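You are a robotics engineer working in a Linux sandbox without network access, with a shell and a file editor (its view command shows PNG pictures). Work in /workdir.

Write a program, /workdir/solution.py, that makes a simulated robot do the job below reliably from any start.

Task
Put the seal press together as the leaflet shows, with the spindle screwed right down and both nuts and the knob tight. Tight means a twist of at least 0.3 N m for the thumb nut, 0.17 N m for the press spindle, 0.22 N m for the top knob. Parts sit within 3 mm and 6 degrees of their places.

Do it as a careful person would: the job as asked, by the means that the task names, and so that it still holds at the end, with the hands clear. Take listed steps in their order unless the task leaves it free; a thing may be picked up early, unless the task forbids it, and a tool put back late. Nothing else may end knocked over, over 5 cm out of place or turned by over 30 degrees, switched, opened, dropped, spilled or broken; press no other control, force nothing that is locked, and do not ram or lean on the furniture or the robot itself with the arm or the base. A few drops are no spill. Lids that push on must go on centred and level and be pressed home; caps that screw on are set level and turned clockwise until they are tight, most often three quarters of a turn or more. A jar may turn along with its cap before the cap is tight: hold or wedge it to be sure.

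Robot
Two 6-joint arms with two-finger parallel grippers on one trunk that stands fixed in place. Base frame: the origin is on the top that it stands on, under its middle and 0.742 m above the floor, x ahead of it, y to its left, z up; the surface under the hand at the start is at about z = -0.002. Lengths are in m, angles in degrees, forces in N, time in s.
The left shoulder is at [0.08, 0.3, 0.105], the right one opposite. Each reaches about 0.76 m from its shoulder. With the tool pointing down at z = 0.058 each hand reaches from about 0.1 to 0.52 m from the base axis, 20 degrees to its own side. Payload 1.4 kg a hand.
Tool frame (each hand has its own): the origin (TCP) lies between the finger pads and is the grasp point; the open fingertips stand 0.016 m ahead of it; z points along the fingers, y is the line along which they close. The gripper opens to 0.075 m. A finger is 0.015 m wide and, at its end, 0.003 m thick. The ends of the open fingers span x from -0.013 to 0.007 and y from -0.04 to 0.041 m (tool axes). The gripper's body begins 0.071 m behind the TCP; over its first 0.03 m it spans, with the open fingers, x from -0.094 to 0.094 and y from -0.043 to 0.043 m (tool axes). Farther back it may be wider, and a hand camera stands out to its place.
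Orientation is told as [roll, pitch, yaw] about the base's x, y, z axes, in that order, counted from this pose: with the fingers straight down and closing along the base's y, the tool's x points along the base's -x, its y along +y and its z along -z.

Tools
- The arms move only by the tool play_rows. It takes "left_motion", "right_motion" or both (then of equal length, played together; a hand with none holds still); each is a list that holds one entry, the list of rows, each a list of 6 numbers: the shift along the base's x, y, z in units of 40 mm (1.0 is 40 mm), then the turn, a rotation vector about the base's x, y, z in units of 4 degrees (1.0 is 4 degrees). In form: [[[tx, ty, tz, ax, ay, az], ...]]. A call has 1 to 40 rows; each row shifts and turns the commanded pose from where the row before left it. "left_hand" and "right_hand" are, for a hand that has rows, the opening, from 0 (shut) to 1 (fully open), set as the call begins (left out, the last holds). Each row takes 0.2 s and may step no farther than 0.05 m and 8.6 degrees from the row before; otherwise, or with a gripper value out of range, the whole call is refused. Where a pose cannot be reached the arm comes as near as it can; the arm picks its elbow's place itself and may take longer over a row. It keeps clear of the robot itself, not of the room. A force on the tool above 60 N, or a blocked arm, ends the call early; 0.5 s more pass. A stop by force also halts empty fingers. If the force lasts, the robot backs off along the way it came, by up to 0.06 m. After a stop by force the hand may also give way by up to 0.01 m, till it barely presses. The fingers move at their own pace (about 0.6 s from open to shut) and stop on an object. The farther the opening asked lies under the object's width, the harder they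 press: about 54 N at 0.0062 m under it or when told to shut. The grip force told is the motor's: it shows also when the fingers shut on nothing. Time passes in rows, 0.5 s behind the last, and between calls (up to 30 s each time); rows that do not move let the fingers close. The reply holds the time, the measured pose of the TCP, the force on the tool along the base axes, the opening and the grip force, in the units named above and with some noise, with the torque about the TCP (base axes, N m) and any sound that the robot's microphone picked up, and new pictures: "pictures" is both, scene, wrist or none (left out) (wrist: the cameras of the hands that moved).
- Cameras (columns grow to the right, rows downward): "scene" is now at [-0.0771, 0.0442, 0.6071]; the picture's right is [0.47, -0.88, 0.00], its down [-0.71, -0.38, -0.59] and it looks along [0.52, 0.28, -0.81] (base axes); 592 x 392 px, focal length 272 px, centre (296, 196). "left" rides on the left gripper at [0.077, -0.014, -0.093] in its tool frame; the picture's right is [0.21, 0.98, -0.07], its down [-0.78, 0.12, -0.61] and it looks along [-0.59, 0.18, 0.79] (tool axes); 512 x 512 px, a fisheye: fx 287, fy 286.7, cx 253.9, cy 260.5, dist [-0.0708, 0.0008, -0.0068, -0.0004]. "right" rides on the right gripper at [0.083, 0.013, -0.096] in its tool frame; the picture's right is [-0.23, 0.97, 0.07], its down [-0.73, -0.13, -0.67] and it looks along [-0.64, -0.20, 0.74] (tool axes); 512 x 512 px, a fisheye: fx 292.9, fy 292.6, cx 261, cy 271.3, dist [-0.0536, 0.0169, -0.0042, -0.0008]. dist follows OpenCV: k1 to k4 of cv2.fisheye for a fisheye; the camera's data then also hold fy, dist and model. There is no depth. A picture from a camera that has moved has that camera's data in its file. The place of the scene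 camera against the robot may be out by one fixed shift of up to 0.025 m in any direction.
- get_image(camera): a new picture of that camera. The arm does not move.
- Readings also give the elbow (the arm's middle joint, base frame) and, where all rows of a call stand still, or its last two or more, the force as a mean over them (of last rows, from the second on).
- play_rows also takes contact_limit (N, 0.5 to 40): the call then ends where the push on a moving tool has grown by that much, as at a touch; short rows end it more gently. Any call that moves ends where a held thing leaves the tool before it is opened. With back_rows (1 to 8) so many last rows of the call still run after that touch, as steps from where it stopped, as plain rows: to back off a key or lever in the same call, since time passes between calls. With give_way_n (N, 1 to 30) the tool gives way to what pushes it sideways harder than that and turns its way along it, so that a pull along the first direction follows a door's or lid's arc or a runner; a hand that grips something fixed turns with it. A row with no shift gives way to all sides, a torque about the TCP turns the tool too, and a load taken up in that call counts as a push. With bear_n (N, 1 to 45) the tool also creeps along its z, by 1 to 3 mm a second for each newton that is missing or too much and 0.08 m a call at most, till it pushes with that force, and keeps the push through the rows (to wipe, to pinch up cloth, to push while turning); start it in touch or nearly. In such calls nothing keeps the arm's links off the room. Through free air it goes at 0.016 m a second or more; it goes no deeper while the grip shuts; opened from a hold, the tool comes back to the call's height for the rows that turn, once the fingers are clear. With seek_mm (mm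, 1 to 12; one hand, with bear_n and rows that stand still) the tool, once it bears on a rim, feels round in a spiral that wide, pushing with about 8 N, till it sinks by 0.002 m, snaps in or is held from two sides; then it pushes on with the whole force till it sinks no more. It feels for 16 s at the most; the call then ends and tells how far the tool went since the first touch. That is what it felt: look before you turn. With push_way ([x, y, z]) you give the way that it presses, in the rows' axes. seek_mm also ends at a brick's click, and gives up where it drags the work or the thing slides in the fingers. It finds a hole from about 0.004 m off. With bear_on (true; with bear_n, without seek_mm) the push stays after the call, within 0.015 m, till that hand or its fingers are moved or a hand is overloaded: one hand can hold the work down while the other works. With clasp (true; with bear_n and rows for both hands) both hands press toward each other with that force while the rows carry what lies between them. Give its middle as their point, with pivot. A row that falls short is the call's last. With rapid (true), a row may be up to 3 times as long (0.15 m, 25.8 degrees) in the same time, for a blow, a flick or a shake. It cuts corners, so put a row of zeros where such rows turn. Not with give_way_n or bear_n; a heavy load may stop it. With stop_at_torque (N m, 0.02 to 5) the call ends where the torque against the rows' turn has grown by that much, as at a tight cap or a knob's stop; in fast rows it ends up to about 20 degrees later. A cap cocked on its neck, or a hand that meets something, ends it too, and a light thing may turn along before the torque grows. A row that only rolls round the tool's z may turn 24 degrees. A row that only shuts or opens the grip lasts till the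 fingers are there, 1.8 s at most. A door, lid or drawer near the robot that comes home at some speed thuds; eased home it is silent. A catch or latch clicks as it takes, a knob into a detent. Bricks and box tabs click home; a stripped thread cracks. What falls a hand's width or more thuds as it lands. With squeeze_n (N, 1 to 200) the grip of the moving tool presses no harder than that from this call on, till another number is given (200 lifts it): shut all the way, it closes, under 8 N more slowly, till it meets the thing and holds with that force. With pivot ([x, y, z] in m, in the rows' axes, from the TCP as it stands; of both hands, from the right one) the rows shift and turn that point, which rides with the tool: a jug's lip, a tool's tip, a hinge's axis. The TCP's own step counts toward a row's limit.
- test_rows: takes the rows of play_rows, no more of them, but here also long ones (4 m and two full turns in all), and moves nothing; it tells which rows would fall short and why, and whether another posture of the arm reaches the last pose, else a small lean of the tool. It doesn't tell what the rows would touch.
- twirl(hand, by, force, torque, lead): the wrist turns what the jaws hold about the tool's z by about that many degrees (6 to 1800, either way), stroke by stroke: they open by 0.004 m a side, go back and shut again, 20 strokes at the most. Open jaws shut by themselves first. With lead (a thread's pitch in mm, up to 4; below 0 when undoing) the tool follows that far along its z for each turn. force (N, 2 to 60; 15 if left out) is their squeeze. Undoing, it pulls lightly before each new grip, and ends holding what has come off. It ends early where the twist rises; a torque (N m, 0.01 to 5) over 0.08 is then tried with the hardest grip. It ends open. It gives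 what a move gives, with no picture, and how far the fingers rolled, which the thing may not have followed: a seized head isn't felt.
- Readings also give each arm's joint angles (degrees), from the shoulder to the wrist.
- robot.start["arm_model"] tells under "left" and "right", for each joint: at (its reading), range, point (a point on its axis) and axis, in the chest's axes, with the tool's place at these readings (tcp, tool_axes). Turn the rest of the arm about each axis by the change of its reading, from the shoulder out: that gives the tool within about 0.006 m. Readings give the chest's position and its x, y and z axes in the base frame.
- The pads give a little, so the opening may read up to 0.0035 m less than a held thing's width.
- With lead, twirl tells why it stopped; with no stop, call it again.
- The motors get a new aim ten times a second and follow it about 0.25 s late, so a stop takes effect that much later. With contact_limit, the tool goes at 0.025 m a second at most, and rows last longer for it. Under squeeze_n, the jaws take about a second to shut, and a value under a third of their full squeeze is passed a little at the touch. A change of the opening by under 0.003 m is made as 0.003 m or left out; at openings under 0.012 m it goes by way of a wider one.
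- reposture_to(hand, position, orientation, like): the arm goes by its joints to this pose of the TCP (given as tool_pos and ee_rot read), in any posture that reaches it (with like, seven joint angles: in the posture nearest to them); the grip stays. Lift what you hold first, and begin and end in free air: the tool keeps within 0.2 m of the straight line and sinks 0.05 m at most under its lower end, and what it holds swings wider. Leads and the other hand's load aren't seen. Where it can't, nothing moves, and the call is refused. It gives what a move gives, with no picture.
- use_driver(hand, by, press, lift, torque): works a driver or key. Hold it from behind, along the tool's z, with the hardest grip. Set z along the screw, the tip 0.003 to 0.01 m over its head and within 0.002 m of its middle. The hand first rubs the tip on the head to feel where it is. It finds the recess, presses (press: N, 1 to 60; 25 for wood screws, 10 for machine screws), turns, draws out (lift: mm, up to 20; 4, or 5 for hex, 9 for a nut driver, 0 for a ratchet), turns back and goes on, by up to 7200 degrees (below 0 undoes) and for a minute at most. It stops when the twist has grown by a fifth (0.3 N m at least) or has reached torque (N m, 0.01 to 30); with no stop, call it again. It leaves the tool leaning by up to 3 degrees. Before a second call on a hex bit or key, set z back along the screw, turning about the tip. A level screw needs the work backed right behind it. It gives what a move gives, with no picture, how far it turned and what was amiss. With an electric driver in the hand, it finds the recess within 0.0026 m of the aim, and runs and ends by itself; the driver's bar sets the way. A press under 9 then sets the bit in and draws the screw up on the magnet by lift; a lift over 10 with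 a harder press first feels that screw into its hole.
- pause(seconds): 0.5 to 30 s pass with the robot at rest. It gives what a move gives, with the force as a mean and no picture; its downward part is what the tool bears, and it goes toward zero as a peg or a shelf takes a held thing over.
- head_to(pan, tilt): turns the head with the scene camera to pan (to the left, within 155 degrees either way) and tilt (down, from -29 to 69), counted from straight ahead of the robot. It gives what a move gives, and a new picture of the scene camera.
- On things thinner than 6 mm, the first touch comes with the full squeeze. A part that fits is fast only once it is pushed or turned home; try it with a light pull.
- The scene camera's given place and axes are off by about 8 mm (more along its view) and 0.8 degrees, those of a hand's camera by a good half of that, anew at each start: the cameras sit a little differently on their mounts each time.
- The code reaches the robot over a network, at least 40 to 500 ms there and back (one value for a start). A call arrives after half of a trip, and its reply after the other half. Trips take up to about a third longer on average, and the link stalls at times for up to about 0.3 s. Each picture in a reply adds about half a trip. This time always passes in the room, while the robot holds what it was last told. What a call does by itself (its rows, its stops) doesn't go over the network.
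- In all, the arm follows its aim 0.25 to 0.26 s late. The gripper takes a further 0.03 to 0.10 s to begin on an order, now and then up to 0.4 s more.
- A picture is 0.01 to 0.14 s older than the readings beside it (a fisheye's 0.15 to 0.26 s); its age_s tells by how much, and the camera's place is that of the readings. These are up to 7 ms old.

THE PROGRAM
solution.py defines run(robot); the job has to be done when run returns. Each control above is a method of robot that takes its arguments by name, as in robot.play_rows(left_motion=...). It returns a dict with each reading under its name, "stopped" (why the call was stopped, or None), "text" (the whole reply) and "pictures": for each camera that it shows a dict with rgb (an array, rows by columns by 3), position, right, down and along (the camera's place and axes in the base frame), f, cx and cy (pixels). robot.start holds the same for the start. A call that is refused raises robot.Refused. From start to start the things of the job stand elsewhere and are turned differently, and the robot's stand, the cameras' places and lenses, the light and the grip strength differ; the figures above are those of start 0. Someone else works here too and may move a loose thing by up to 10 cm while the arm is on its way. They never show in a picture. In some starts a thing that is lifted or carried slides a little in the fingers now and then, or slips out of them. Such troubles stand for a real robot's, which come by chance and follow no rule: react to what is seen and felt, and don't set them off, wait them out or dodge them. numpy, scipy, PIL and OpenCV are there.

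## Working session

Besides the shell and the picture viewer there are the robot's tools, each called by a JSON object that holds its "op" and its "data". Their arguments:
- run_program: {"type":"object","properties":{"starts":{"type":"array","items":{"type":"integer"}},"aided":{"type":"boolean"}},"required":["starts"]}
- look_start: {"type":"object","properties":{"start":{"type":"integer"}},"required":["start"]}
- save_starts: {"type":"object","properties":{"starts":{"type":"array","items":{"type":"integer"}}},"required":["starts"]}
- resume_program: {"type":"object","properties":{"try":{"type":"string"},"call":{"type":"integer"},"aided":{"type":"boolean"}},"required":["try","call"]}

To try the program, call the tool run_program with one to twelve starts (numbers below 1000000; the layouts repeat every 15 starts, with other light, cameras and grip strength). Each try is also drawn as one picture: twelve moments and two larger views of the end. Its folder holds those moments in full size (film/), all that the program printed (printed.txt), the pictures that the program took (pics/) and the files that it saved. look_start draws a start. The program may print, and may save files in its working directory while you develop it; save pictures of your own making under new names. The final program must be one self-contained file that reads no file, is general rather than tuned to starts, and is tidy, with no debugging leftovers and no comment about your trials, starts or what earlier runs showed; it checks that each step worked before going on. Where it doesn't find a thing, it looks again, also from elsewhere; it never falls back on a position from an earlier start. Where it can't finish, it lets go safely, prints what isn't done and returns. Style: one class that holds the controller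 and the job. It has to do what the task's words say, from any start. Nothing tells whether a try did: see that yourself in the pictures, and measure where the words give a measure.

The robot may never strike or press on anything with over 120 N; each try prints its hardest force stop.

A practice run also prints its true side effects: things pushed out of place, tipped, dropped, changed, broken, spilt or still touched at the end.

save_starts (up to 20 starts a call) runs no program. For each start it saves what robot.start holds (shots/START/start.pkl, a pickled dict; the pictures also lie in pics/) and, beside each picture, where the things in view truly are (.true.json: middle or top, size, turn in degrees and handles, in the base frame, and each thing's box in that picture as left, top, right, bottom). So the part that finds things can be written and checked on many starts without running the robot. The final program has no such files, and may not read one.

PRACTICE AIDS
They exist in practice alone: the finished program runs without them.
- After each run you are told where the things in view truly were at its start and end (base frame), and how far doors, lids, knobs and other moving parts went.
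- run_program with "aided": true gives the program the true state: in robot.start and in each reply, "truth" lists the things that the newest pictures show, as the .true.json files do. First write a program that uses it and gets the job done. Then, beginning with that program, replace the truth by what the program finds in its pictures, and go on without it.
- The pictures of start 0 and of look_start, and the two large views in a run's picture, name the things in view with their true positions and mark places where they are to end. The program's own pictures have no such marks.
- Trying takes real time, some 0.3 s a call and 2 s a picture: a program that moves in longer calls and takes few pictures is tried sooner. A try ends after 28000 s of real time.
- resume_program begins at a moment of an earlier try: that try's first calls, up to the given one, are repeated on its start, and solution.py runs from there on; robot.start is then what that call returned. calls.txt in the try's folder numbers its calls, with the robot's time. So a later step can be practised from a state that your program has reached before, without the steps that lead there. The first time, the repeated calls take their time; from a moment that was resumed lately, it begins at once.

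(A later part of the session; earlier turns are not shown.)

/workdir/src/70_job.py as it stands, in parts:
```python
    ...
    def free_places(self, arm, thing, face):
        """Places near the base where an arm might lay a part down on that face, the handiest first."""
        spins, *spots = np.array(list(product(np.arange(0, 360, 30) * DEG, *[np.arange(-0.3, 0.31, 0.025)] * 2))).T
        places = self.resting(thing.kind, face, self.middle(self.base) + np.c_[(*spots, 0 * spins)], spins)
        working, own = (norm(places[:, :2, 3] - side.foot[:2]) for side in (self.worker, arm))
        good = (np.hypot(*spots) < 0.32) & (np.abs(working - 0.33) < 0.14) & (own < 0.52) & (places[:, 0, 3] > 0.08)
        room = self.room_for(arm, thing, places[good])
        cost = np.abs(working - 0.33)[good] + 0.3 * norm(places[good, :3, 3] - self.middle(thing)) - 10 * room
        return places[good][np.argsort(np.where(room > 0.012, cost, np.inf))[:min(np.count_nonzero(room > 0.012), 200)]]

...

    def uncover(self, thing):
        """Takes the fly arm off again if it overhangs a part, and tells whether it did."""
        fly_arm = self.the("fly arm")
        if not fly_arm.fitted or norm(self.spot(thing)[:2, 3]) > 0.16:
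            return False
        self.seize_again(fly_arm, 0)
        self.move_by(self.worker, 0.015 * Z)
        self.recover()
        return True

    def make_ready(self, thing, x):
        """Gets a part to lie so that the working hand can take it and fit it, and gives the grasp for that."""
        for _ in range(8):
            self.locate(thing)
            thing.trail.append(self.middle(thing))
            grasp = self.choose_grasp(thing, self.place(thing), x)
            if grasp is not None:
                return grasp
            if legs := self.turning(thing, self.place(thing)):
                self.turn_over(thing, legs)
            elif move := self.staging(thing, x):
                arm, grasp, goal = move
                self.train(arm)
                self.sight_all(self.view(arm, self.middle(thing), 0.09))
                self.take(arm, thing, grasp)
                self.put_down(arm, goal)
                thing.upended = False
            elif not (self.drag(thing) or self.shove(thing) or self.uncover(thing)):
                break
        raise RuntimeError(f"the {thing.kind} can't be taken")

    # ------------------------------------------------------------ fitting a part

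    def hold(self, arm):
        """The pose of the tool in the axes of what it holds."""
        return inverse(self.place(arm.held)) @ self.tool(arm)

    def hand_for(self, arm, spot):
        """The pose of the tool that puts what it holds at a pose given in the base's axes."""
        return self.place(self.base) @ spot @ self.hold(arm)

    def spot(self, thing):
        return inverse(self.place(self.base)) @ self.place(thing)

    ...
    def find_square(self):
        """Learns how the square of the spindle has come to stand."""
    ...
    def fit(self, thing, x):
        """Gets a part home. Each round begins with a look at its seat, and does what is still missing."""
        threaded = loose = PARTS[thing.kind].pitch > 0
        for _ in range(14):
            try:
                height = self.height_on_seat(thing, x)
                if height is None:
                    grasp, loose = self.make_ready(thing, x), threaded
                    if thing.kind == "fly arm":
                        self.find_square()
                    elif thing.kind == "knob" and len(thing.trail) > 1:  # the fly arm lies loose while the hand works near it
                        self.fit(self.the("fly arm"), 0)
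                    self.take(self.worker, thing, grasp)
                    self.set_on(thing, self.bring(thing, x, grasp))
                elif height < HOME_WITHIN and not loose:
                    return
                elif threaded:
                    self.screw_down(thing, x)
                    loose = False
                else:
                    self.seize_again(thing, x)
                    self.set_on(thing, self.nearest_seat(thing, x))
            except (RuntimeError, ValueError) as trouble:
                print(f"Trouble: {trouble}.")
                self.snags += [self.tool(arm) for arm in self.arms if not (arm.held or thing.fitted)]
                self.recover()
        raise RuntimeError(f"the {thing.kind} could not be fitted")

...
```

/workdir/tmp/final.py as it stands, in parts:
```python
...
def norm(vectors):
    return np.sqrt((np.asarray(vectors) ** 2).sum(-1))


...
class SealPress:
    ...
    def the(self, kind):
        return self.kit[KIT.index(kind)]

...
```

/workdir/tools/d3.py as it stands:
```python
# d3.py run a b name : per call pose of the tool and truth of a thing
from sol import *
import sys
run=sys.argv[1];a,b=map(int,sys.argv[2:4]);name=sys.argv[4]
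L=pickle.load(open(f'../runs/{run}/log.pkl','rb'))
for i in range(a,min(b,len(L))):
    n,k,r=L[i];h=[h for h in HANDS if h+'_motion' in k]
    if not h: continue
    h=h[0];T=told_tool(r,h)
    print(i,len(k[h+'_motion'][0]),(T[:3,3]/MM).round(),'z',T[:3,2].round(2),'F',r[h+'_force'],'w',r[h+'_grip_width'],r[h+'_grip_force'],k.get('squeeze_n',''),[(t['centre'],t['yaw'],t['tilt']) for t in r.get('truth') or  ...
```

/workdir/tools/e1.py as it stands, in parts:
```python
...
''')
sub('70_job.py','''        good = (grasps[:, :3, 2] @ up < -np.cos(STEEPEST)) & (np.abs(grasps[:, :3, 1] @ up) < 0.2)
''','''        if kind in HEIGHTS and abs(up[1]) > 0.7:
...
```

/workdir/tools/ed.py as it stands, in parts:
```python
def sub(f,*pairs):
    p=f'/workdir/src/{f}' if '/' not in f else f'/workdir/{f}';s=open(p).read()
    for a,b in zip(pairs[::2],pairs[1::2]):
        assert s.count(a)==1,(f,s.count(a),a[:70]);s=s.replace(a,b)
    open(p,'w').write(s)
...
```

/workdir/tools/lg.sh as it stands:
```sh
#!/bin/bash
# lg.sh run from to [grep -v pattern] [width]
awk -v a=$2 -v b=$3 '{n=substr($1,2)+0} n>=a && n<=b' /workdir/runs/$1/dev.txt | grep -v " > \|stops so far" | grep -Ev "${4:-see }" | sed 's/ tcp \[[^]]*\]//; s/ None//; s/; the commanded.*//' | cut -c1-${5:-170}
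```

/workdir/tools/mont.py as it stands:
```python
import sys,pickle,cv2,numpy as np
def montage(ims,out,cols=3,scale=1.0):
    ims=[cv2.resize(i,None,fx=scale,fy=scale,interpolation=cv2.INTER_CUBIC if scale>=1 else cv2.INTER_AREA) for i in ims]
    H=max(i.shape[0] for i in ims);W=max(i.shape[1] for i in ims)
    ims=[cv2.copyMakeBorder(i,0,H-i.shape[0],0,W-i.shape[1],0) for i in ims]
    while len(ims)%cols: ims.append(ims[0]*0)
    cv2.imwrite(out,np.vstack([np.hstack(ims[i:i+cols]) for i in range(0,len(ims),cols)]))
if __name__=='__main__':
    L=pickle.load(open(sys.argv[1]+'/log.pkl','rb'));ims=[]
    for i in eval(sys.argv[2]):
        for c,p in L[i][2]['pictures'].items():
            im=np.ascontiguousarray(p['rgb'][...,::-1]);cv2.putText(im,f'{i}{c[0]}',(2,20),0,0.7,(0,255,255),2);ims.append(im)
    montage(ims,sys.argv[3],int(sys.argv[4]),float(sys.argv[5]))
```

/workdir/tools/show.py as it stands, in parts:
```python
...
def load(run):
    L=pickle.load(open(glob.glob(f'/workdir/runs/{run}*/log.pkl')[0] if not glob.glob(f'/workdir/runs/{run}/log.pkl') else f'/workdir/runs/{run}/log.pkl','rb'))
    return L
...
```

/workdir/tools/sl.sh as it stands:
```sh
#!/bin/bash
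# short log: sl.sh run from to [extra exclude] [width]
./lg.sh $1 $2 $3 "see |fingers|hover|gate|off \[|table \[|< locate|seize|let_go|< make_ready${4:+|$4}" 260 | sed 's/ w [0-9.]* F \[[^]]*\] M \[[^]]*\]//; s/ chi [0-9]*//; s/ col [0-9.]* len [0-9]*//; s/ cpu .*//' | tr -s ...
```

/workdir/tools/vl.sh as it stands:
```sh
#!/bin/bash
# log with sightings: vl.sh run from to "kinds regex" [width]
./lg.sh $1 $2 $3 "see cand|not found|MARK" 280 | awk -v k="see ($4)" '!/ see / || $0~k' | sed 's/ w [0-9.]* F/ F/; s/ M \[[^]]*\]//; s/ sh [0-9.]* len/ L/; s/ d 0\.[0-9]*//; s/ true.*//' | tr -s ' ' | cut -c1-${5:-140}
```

```bash
cd /workdir/tools && python3 - <<'EOF'
from ed import *
sub('70_job.py', '''            if grasp is not None:
                return grasp
            if legs''', '''            if grasp is not None and not self.is_overhung(thing):
                return grasp
            if legs''',
 'good = (np.hypot(*spots) < 0.32) &', 'good = (np.abs(np.hypot(*spots) - 0.22) < 0.1) &',
 '''    def uncover(self, thing):
''', '''    def is_overhung(self, thing, reach=0.1):
        """Whether this is the knob, and it lies under where the fly arm goes."""
        return thing.kind == "knob" and thing.rest is not None and norm(self.spot(thing)[:2, 3]) < reach

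    def uncover(self, thing):
''',
 '''        if not fly_arm.fitted or norm(self.spot(thing)[:2, 3]) > 0.16:
''', '''        if not (fly_arm.fitted and self.is_overhung(thing, 0.16)):
''',
 '''        raise RuntimeError(f"the {thing.kind} can't be taken")
''', '''        raise RuntimeError(f"the {thing.kind} can't be taken")

    def prepare(self, thing, x):
        """Does all that needs a free hand before a part is taken, and gives the grasp."""
        if thing.kind == "fly arm" and self.is_overhung(self.the("knob")):
            self.make_ready(self.the("knob"), 0)
        grasp = self.make_ready(thing, x)
        if thing.kind == "fly arm":
            self.find_square()
        elif thing.kind == "knob" and len(thing.trail) > 1:  # the fly arm lies loose while the hand works near it
            self.fit(self.the("fly arm"), 0)
            grasp = self.make_ready(thing, x)
        return grasp
''',
 '''                    grasp, loose = self.make_ready(thing, x), threaded
                    if thing.kind == "fly arm":
                        self.find_square()
                    elif thing.kind == "knob" and len(thing.trail) > 1:  # the fly arm lies loose while the hand works near it
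                        self.fit(self.the("fly arm"), 0)
''', '''                    grasp, loose = self.prepare(thing, x), threaded
''')
EOF
cd .. && ./build.sh && cd tools && ./mc.sh 50 knob 220 10; grep -c UNCOVER ../tmp/mc[01].txt; cat ../tmp/mc[01].txt | grep -c shove; grep -n "MARK" ../runs/039_start85/dev.txt | head -4; ./sl.sh 036_start82 440 640 "not found" 150 | head -40
```

```text
    100 ok #
../tmp/mc0.txt:0
../tmp/mc1.txt:0
4
2:[0 960s] === MARK spindle cpu 1 wall 0
90:[94 1198s] === MARK flyarm cpu 16 wall 301
190:[143 1282s] === MARK knob cpu 24 wall 403
222:[145 1286s] === MARK recovered cpu 34 wall 416
[479 683s] STOPPED play_rows stopped in row 15 (right hand): the torque grew by the amount asked
[488 692s] < tighten (0.0000,True) [0.385 -0.183 0.11] yaw -113.0 tilt 0
[489 694s] < screw_down [0.385 -0.183 0.11] yaw -113.0 tilt 0
[491 696s] < height_on_seat -0.0016 [0.385 -0.183 0.11] yaw -113.0 tilt 0
[491 696s] === MARK nut
[491 696s] < height_on_seat [0.449 -0.117 0.006] yaw 138.0 tilt 0
[493 698s] FOUND nut True face 0 sc 0.91 [450. -120. 11.] err [1.3 -2.8 1.5] true [0.449 -0.117 0.006] yaw 138.0 tilt 0
[504 717s] < take part [-58.9 -88.8 32.8] tilt [0. -0.4] yaw -135.9 [0.446 -0.115 0.039] yaw 138.0 tilt 0
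[506 724s] < bring [63.1 0. 103.8] part [61.9 0.9 120.3] tilt [0. -0.4] yaw -29.9 [0.292 -0.097 0.128] yaw -116.0 tilt 0
[518 740s] < is_fast False part [61.7 3. 121.4] tilt [-0.8 0.1] yaw 160.2 [0.29 -0.101 0.129] yaw 76.0 tilt 7
[533 762s] < is_fast False part [62.6 4.7 120.8] tilt [-1.1 0.6] yaw 159.6 [0.288 -0.102 0.127] yaw 74.0 tilt 11
[548 784s] < is_fast False part [62.7 -1.4 121.5] tilt [-0.4 0.8] yaw 174.9 [0.294 -0.092 0.129] yaw 86.0 tilt 21
[561 803s] < is_fast False part [63. -1.2 122.] tilt [-0.3 1.7] yaw 170.8 [0.293 -0.092 0.13] yaw 82.0 tilt 21
[576 824s] < is_fast False part [65.1 -1.5 119.3] tilt [0.1 0.3] yaw 175.0 [0.291 -0.09 0.127] yaw 87.0 tilt 22
[577 828s] !!! TROUBLE the nut does not catch its thread @ fit>set_on>start_thread
[588 841s] < put_down
[588 841s] === MARK recovered
[588 841s] < height_on_seat [0.212 -0.015 0.006] yaw -148.0 tilt 0
[590 843s] FOUND nut True face 0 sc 0.98 [214. -17. 11.] err [2.2 -2. 2.3] true [0.212 -0.015 0.006] yaw -148.0 tilt 0
[601 859s] < take part [176.5 -5.7 36.2] tilt [0.1 0.2] yaw -136.7 [0.212 -0.015 0.041] yaw -148.0 tilt 0
[603 863s] < bring [63. 0. 103.7] part [61.8 0.3 119.8] tilt [-0.1 -0.3] yaw -105.0 [0.292 -0.097 0.128] yaw -116.0 tilt 0
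[613 877s] < is_fast True part [61.3 0.1 108.6] tilt [0.1 0.3] yaw 85.9 [0.292 -0.098 0.117] yaw 74.0 tilt 0
[613 877s] < start_thread part [61.3 0.1 108.6] tilt [0.1 0.3] yaw 85.9 [0.292 -0.098 0.117] yaw 74.0 tilt 0
[615 880s] < set_on [0.292 -0.098 0.117] yaw 75.0 tilt 0
[621 893s] < height_on_seat 0.0042 [0.292 -0.098 0.117] yaw 75.0 tilt 0
```

```bash
cd /workdir/tools && ./vl.sh 036_start82 495 522 "nut held|base" 170 | head -30; python3 d3.py 036_start82 504 519 nut | cut -c1-170; python3 show.py 036_start82 "[504,508,510,605]" 3 190,130,150,130 4 1
```

```text
[502 715s] < seize F [-5.9 -3.6 0.4] part [-62.5 -90.4 0.2] tilt [-0. -0.1] yaw -136.1 [0.449 -0.116 0.006] yaw 138.0 tilt 0
[504 717s] see nut held OK sc 0.98 L 110 chi 1 [0.1 -0. -0.9 -0.2 -0.3 -0.] err [1.2 -2. 1.4]
[504 717s] < take F [0.4 -0.8 -3.2] part [-58.9 -88.8 32.8] tilt [0. -0.4] yaw -135.9 [0.446 -0.115 0.039] yaw 138.0 tilt 0
[506 724s] see nut held OK sc 0.96 L 109 chi 0 [0.6 -0.3 -0.7 -0.1 0.1 0.] err [2.9 -1.7 1.5]
[506 724s] see base OK sc 0.84 L 620 chi 7 [0.9 -2.3 -0. -1.1 -0.4 0.3]
[506 724s] < bring [63.1 0. 103.8] F [-0.1 -0.7 1.2] part [61.9 0.9 120.3] tilt [0. -0.4] yaw -29.9 [0.292 -0.097 0.128] yaw -116.0 tilt 0
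[508 727s] see nut held OK sc 0.84 L 109 chi 0 [0.6 -0.2 -0.6 -0.1 0.2 0.] err [2.8 -3.3 1.7]
[508 727s] see base OK sc 0.82 L 598 chi 4 [-0.1 -1.2 0.2 -1. -0.5 0.2]
[508 727s] < hover F [1.7 1.8 1.0] part [62.1 -0.6 112.4] tilt [0.3 -0.2] yaw -29.6 [0.293 -0.095 0.12] yaw -115.0 tilt 0
[518 740s] < is_fast False F [-2.6 -1.8 -3.4] part [61.7 3. 121.4] tilt [-0.8 0.1] yaw 160.2 [0.29 -0.101 0.129] yaw 76.0 tilt 7
[521 746s] see nut held OK sc 0.58 L 104 chi 2 [-0.1 0.3 1.4 -0.4 -0.6 0.] err [3.1 -3.5 2.7]
[521 746s] see base OK sc 0.85 L 579 chi 5 [0.1 -1.8 0.6 -1.2 -0.5 0.3]
504 1 [ 444. -118.   52.] z [ 0.07 -0.02 -1.  ] F [0.4, -0.8, -3.2] w 0.0266 49.5  [([0.385, -0.183, 0.11], -113.0, 0), ([0.446, -0.115, 0.039], 138.0, 0)]
505 29 [ 294. -103.  139.] z [-0.07  0.13 -0.99] F [0.7, -1.2, 0.5] w 0.0266 49.6  [([0.385, -0.183, 0.11], -113.0, 0), ([0.291, -0.097, 0.128], -116.0, 0)]
506 1 [ 294. -103.  139.] z [-0.07  0.13 -0.99] F [-0.1, -0.7, 1.2] w 0.0266 49.9  [([0.385, -0.183, 0.11], -113.0, 0), ([0.292, -0.097, 0.128], -116.0, 0)]
507 4 [ 295. -102.  132.] z [-0.07  0.13 -0.99] F [1.6, 0.6, 0.1] w 0.0266 49.9  [([0.385, -0.183, 0.11], -113.0, 0), ([0.292, -0.096, 0.12], -116.0, 0)]
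508 1 [ 295. -102.  131.] z [-0.06  0.13 -0.99] F [1.7, 1.8, 1.0] w 0.0266 49.6  [([0.385, -0.183, 0.11], -113.0, 0), ([0.293, -0.095, 0.12], -115.0, 0)]
509 1 [ 294. -104.  130.] z [-0.06  0.12 -0.99] F [2.7, 1.7, 4.5] w 0.0264 50.3  [([0.385, -0.183, 0.11], -113.0, 0), ([0.292, -0.098, 0.119], -114.0, 7)]
510 1 [ 294. -105.  130.] z [-0.06  0.12 -0.99] F [2.8, 2.0, 7.8] w 0.0264 50.6  [([0.385, -0.183, 0.11], -113.0, 0), ([0.292, -0.098, 0.119], -114.0, 7)]
511 25 [ 290. -103.  131.] z [-0.03 -0.11 -0.99] F [3.5, 2.8, 1.4] w 0.0264 49.3  [([0.385, -0.183, 0.11], -113.0, 0), ([0.292, -0.097, 0.119], 76.0, 6)]
512 2 [ 289. -104.  133.] z [-0.04 -0.12 -0.99] F [0.2, -0.5, -2.8] w 0.0264 49.8  [([0.385, -0.183, 0.11], -113.0, 0), ([0.29, -0.1, 0.12], 76.0, 7)]
513 1 [ 289. -104.  134.] z [-0.04 -0.12 -0.99] F [-0.6, -1.3, -3.3] w 0.0264 50.3  [([0.385, -0.183, 0.11], -113.0, 0), ([0.29, -0.1, 0.121], 76.0, 7)]
514 1 [ 289. -104.  136.] z [-0.04 -0.12 -0.99] F [-3.1, -2.6, -2.6] w 0.0264 50.4  [([0.385, -0.183, 0.11], -113.0, 0), ([0.29, -0.101, 0.124], 76.0, 7)]
515 1 [ 290. -105.  138.] z [-0.04 -0.12 -0.99] F [-2.9, -2.1, -2.8] w 0.0264 50.2  [([0.385, -0.183, 0.11], -113.0, 0), ([0.291, -0.1, 0.125], 76.0, 7)]
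516 1 [ 290. -104.  138.] z [-0.04 -0.12 -0.99] F [-3.2, -2.2, -2.0] w 0.0264 49.8  [([0.385, -0.183, 0.11], -113.0, 0), ([0.291, -0.1, 0.126], 76.0, 7)]
517 1 [ 289. -104.  140.] z [-0.04 -0.12 -0.99] F [-2.2, -2.9, -3.1] w 0.0264 49.8  [([0.385, -0.183, 0.11], -113.0, 0), ([0.29, -0.101, 0.128], 76.0, 7)]
518 1 [ 289. -104.  141.] z [-0.04 -0.12 -0.99] F [-2.6, -1.8, -3.4] w 0.0264 49.9  [([0.385, -0.183, 0.11], -113.0, 0), ([0.29, -0.101, 0.129], 76.0, 7)]
```

View /workdir/tmp/a.png

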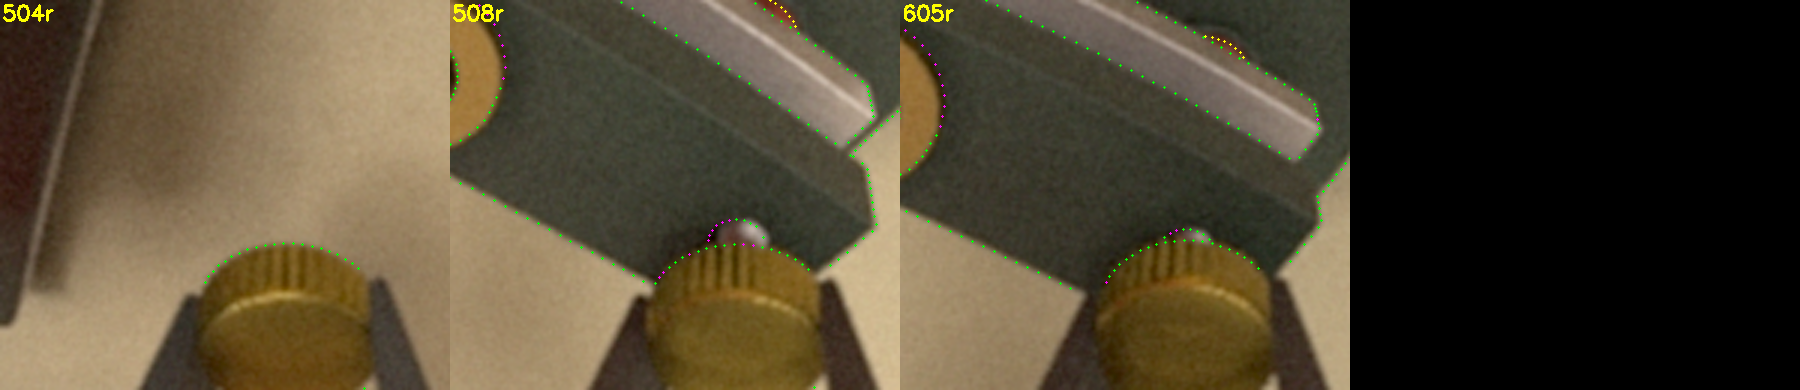

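```bash
cd /workdir/tools && python3 - <<'EOF'
import glob,re,collections
C=collections.Counter();tilts=collections.Counter()
for f in sorted(glob.glob('/workdir/runs/0[1-4]*/dev.txt')):
    s=''
    for l in open(f):
        if '> start_thread' in l:s=''
        m=re.search(r'< is_fast (\w+).* tilt (\d+)$',l)
        if m:
            s+=m[1][0]+m[2]+' '
            if m[1]=='True' or s.count('F')==5:
                if 'F' in s:print(f[14:28],s)
                else:tilts[int(m[2])]+=1
print(sorted(tilts.items()))
EOF
grep "^\[50[68] " ../runs/036_start82/dev.txt | grep " see " | cut -c1-150
```

```text
018_start30/de F0 T0 
018_start32/de F0 T0 
018_start38/de F6 F7 T0 
018_start39/de F1 F0 F0 F0 F0 
018_start39/de F0 T0 
018_start42/de F179 F179 F179 F179 F180 
018_start42/de F180 F179 F179 F178 F178 
018_start42/de F180 F179 F180 F180 F180 
018_start42/de F178 F179 F178 F179 F179 
018_start42/de F180 F179 F179 F178 F178 
018_start42/de F180 F180 F179 F180 F179 
019_start33/de F5 T0 
019_start35/de F13 F13 F14 F14 F15 
019_start41/de F3 F3 T0 
024_start45/de F1 F1 F0 F0 F1 
027_start56/de F0 T0 
027_start62/de F178 F179 F179 F179 F179 
027_start62/de F5 F8 F7 T0 
028_start67/de F5 F5 T0 
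028_start70/de F179 F179 F179 F179 F178 
035_start1105/ F12 T0 
036_start1063/ F6 F6 T0 
036_start82/de F7 F11 F21 F21 F22 
[(0, 192)]
[506 724s]  see nut held OK sc 0.96 sh 0.57 len 109 d 0.14 chi 0 [0.6 -0.3 -0.7 -0.1 0.1 0.] err [2.9 -1.7 1.5] true [0.292 -0.097 0.128] yaw -116.0 t
[506 724s]  see base OK sc 0.84 sh 0.96 len 620 d 0.23 chi 7 [0.9 -2.3 -0. -1.1 -0.4 0.3]
[506 724s]  see bridge OK sc 0.88 sh 1.00 len 830 d 0.16 chi 13 [0.2 -0.8 -0.3 0.1 0.3 0.1] err [2.5 -2.8 0.8] true [0.34 -0.14 0.095] yaw 137.0 tilt 
[506 724s]  see plate OK sc 0.96 sh 1.00 len 316 d 0.19 chi 11 [-0.5 -0.5 -0.6 -0. 0.1 0.1] err [3.6 -2.3 0.7] true [0.338 -0.14 0.058] yaw 137.0 tilt
[506 724s]  see sleeve no sc 0.97 sh 1.00 len 17 d 0.22 chi -1 [-0.1 -0.5 -0.1 -0.2 0. -0.] err [2.5 -2.2 0.6] true [0.386 -0.183 0.038] yaw 120.0 til
[506 724s]  see sleeve no sc 0.97 sh 1.00 len 21 d 0.22 chi -1 [-0.7 0.4 0.1 0.2 0.3 0.] err [3.8 -1.7 1.1] true [0.292 -0.097 0.038] yaw -95.0 tilt 0
[506 724s]  see nut OK sc 0.83 sh 1.00 len 163 d 0.16 chi 2 [-0.3 -0.5 0. -0.3 -0.1 -0.4] err [3. -2.7 -0.5] true [0.385 -0.183 0.11] yaw -113.0 tilt 
[508 727s]    see nut held OK sc 0.84 sh 0.57 len 109 d 0.14 chi 0 [0.6 -0.2 -0.6 -0.1 0.2 0.] err [2.8 -3.3 1.7] true [0.293 -0.095 0.12] yaw -115.0 
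[508 727s]    see base OK sc 0.82 sh 0.94 len 598 d 0.23 chi 4 [-0.1 -1.2 0.2 -1. -0.5 0.2]
[508 727s]    see bridge OK sc 0.89 sh 0.99 len 841 d 0.15 chi 7 [-0.1 -0.6 0.1 0.1 0.2 0.1] err [2.4 -2.9 0.9] true [0.34 -0.14 0.095] yaw 137.0 tilt
[508 727s]    see plate OK sc 0.94 sh 1.00 len 331 d 0.19 chi 7 [-0.2 -0.6 0. -0.1 -0. 0.1] err [3.5 -2.4 0.7] true [0.338 -0.14 0.058] yaw 137.0 tilt
[508 727s]    see sleeve no sc 0.98 sh 1.00 len 19 d 0.22 chi -1 [-0. -0.6 -0.1 -0.2 -0. -0.] err [2.4 -2.2 0.7] true [0.386 -0.183 0.038] yaw 120.0 t
[508 727s]    see sleeve no sc 0.90 sh 1.00 len 21 d 0.21 chi -1 [-0.8 0.5 0.1 0.2 0.4 -0.1] err [3.8 -1.7 1.2] true [0.292 -0.097 0.038] yaw -95.0 ti
[508 727s]    see nut OK sc 0.84 sh 1.00 len 170 d 0.15 chi 1 [-0.3 -0.3 -0. -0.1 0.2 -0.4] err [3. -2.7 -0.4] true [0.385 -0.183 0.11] yaw -113.0 til
```

```bash
cd /workdir && grep -n " 119[78]\.. s" runs/039_start85/calls.txt; python3 - <<'EOF'
import pickle
L=pickle.load(open('/workdir/runs/039_start85/log.pkl','rb'));print(L[94][2]['time'])
EOF
```

```text
649:649 1197.0 s play_rows
650:650 1198.0 s play_rows
1198.0
```

```bash
cd /workdir && ls && ls runs | tail -8 && wc -l src/*.py && cat build.sh
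```

```text
build.sh
pics
runs
shots
solution.py
src
start0
tmp
tools
036_start85
036_start86
036_start87
036_start88
037_start1105
038_start1105
039_start85
040_start1105
   126 src/10_geometry.py
    83 src/20_shapes.py
   127 src/30_fit.py
    75 src/35_detect.py
   109 src/40_arm.py
    43 src/45_parts.py
   376 src/50_core.py
   208 src/60_find.py
   708 src/70_job.py
  1855 total
#!/bin/bash
# build.sh [final]
cd /workdir
cat src/*.py > tmp/final.py
cat tmp/final.py tools/dev.py > tools/sol.py
if [ "$1" = final ]; then cp tmp/final.py solution.py; else cp tools/sol.py solution.py; fi
cd tools && python3 -c "import sol"
```

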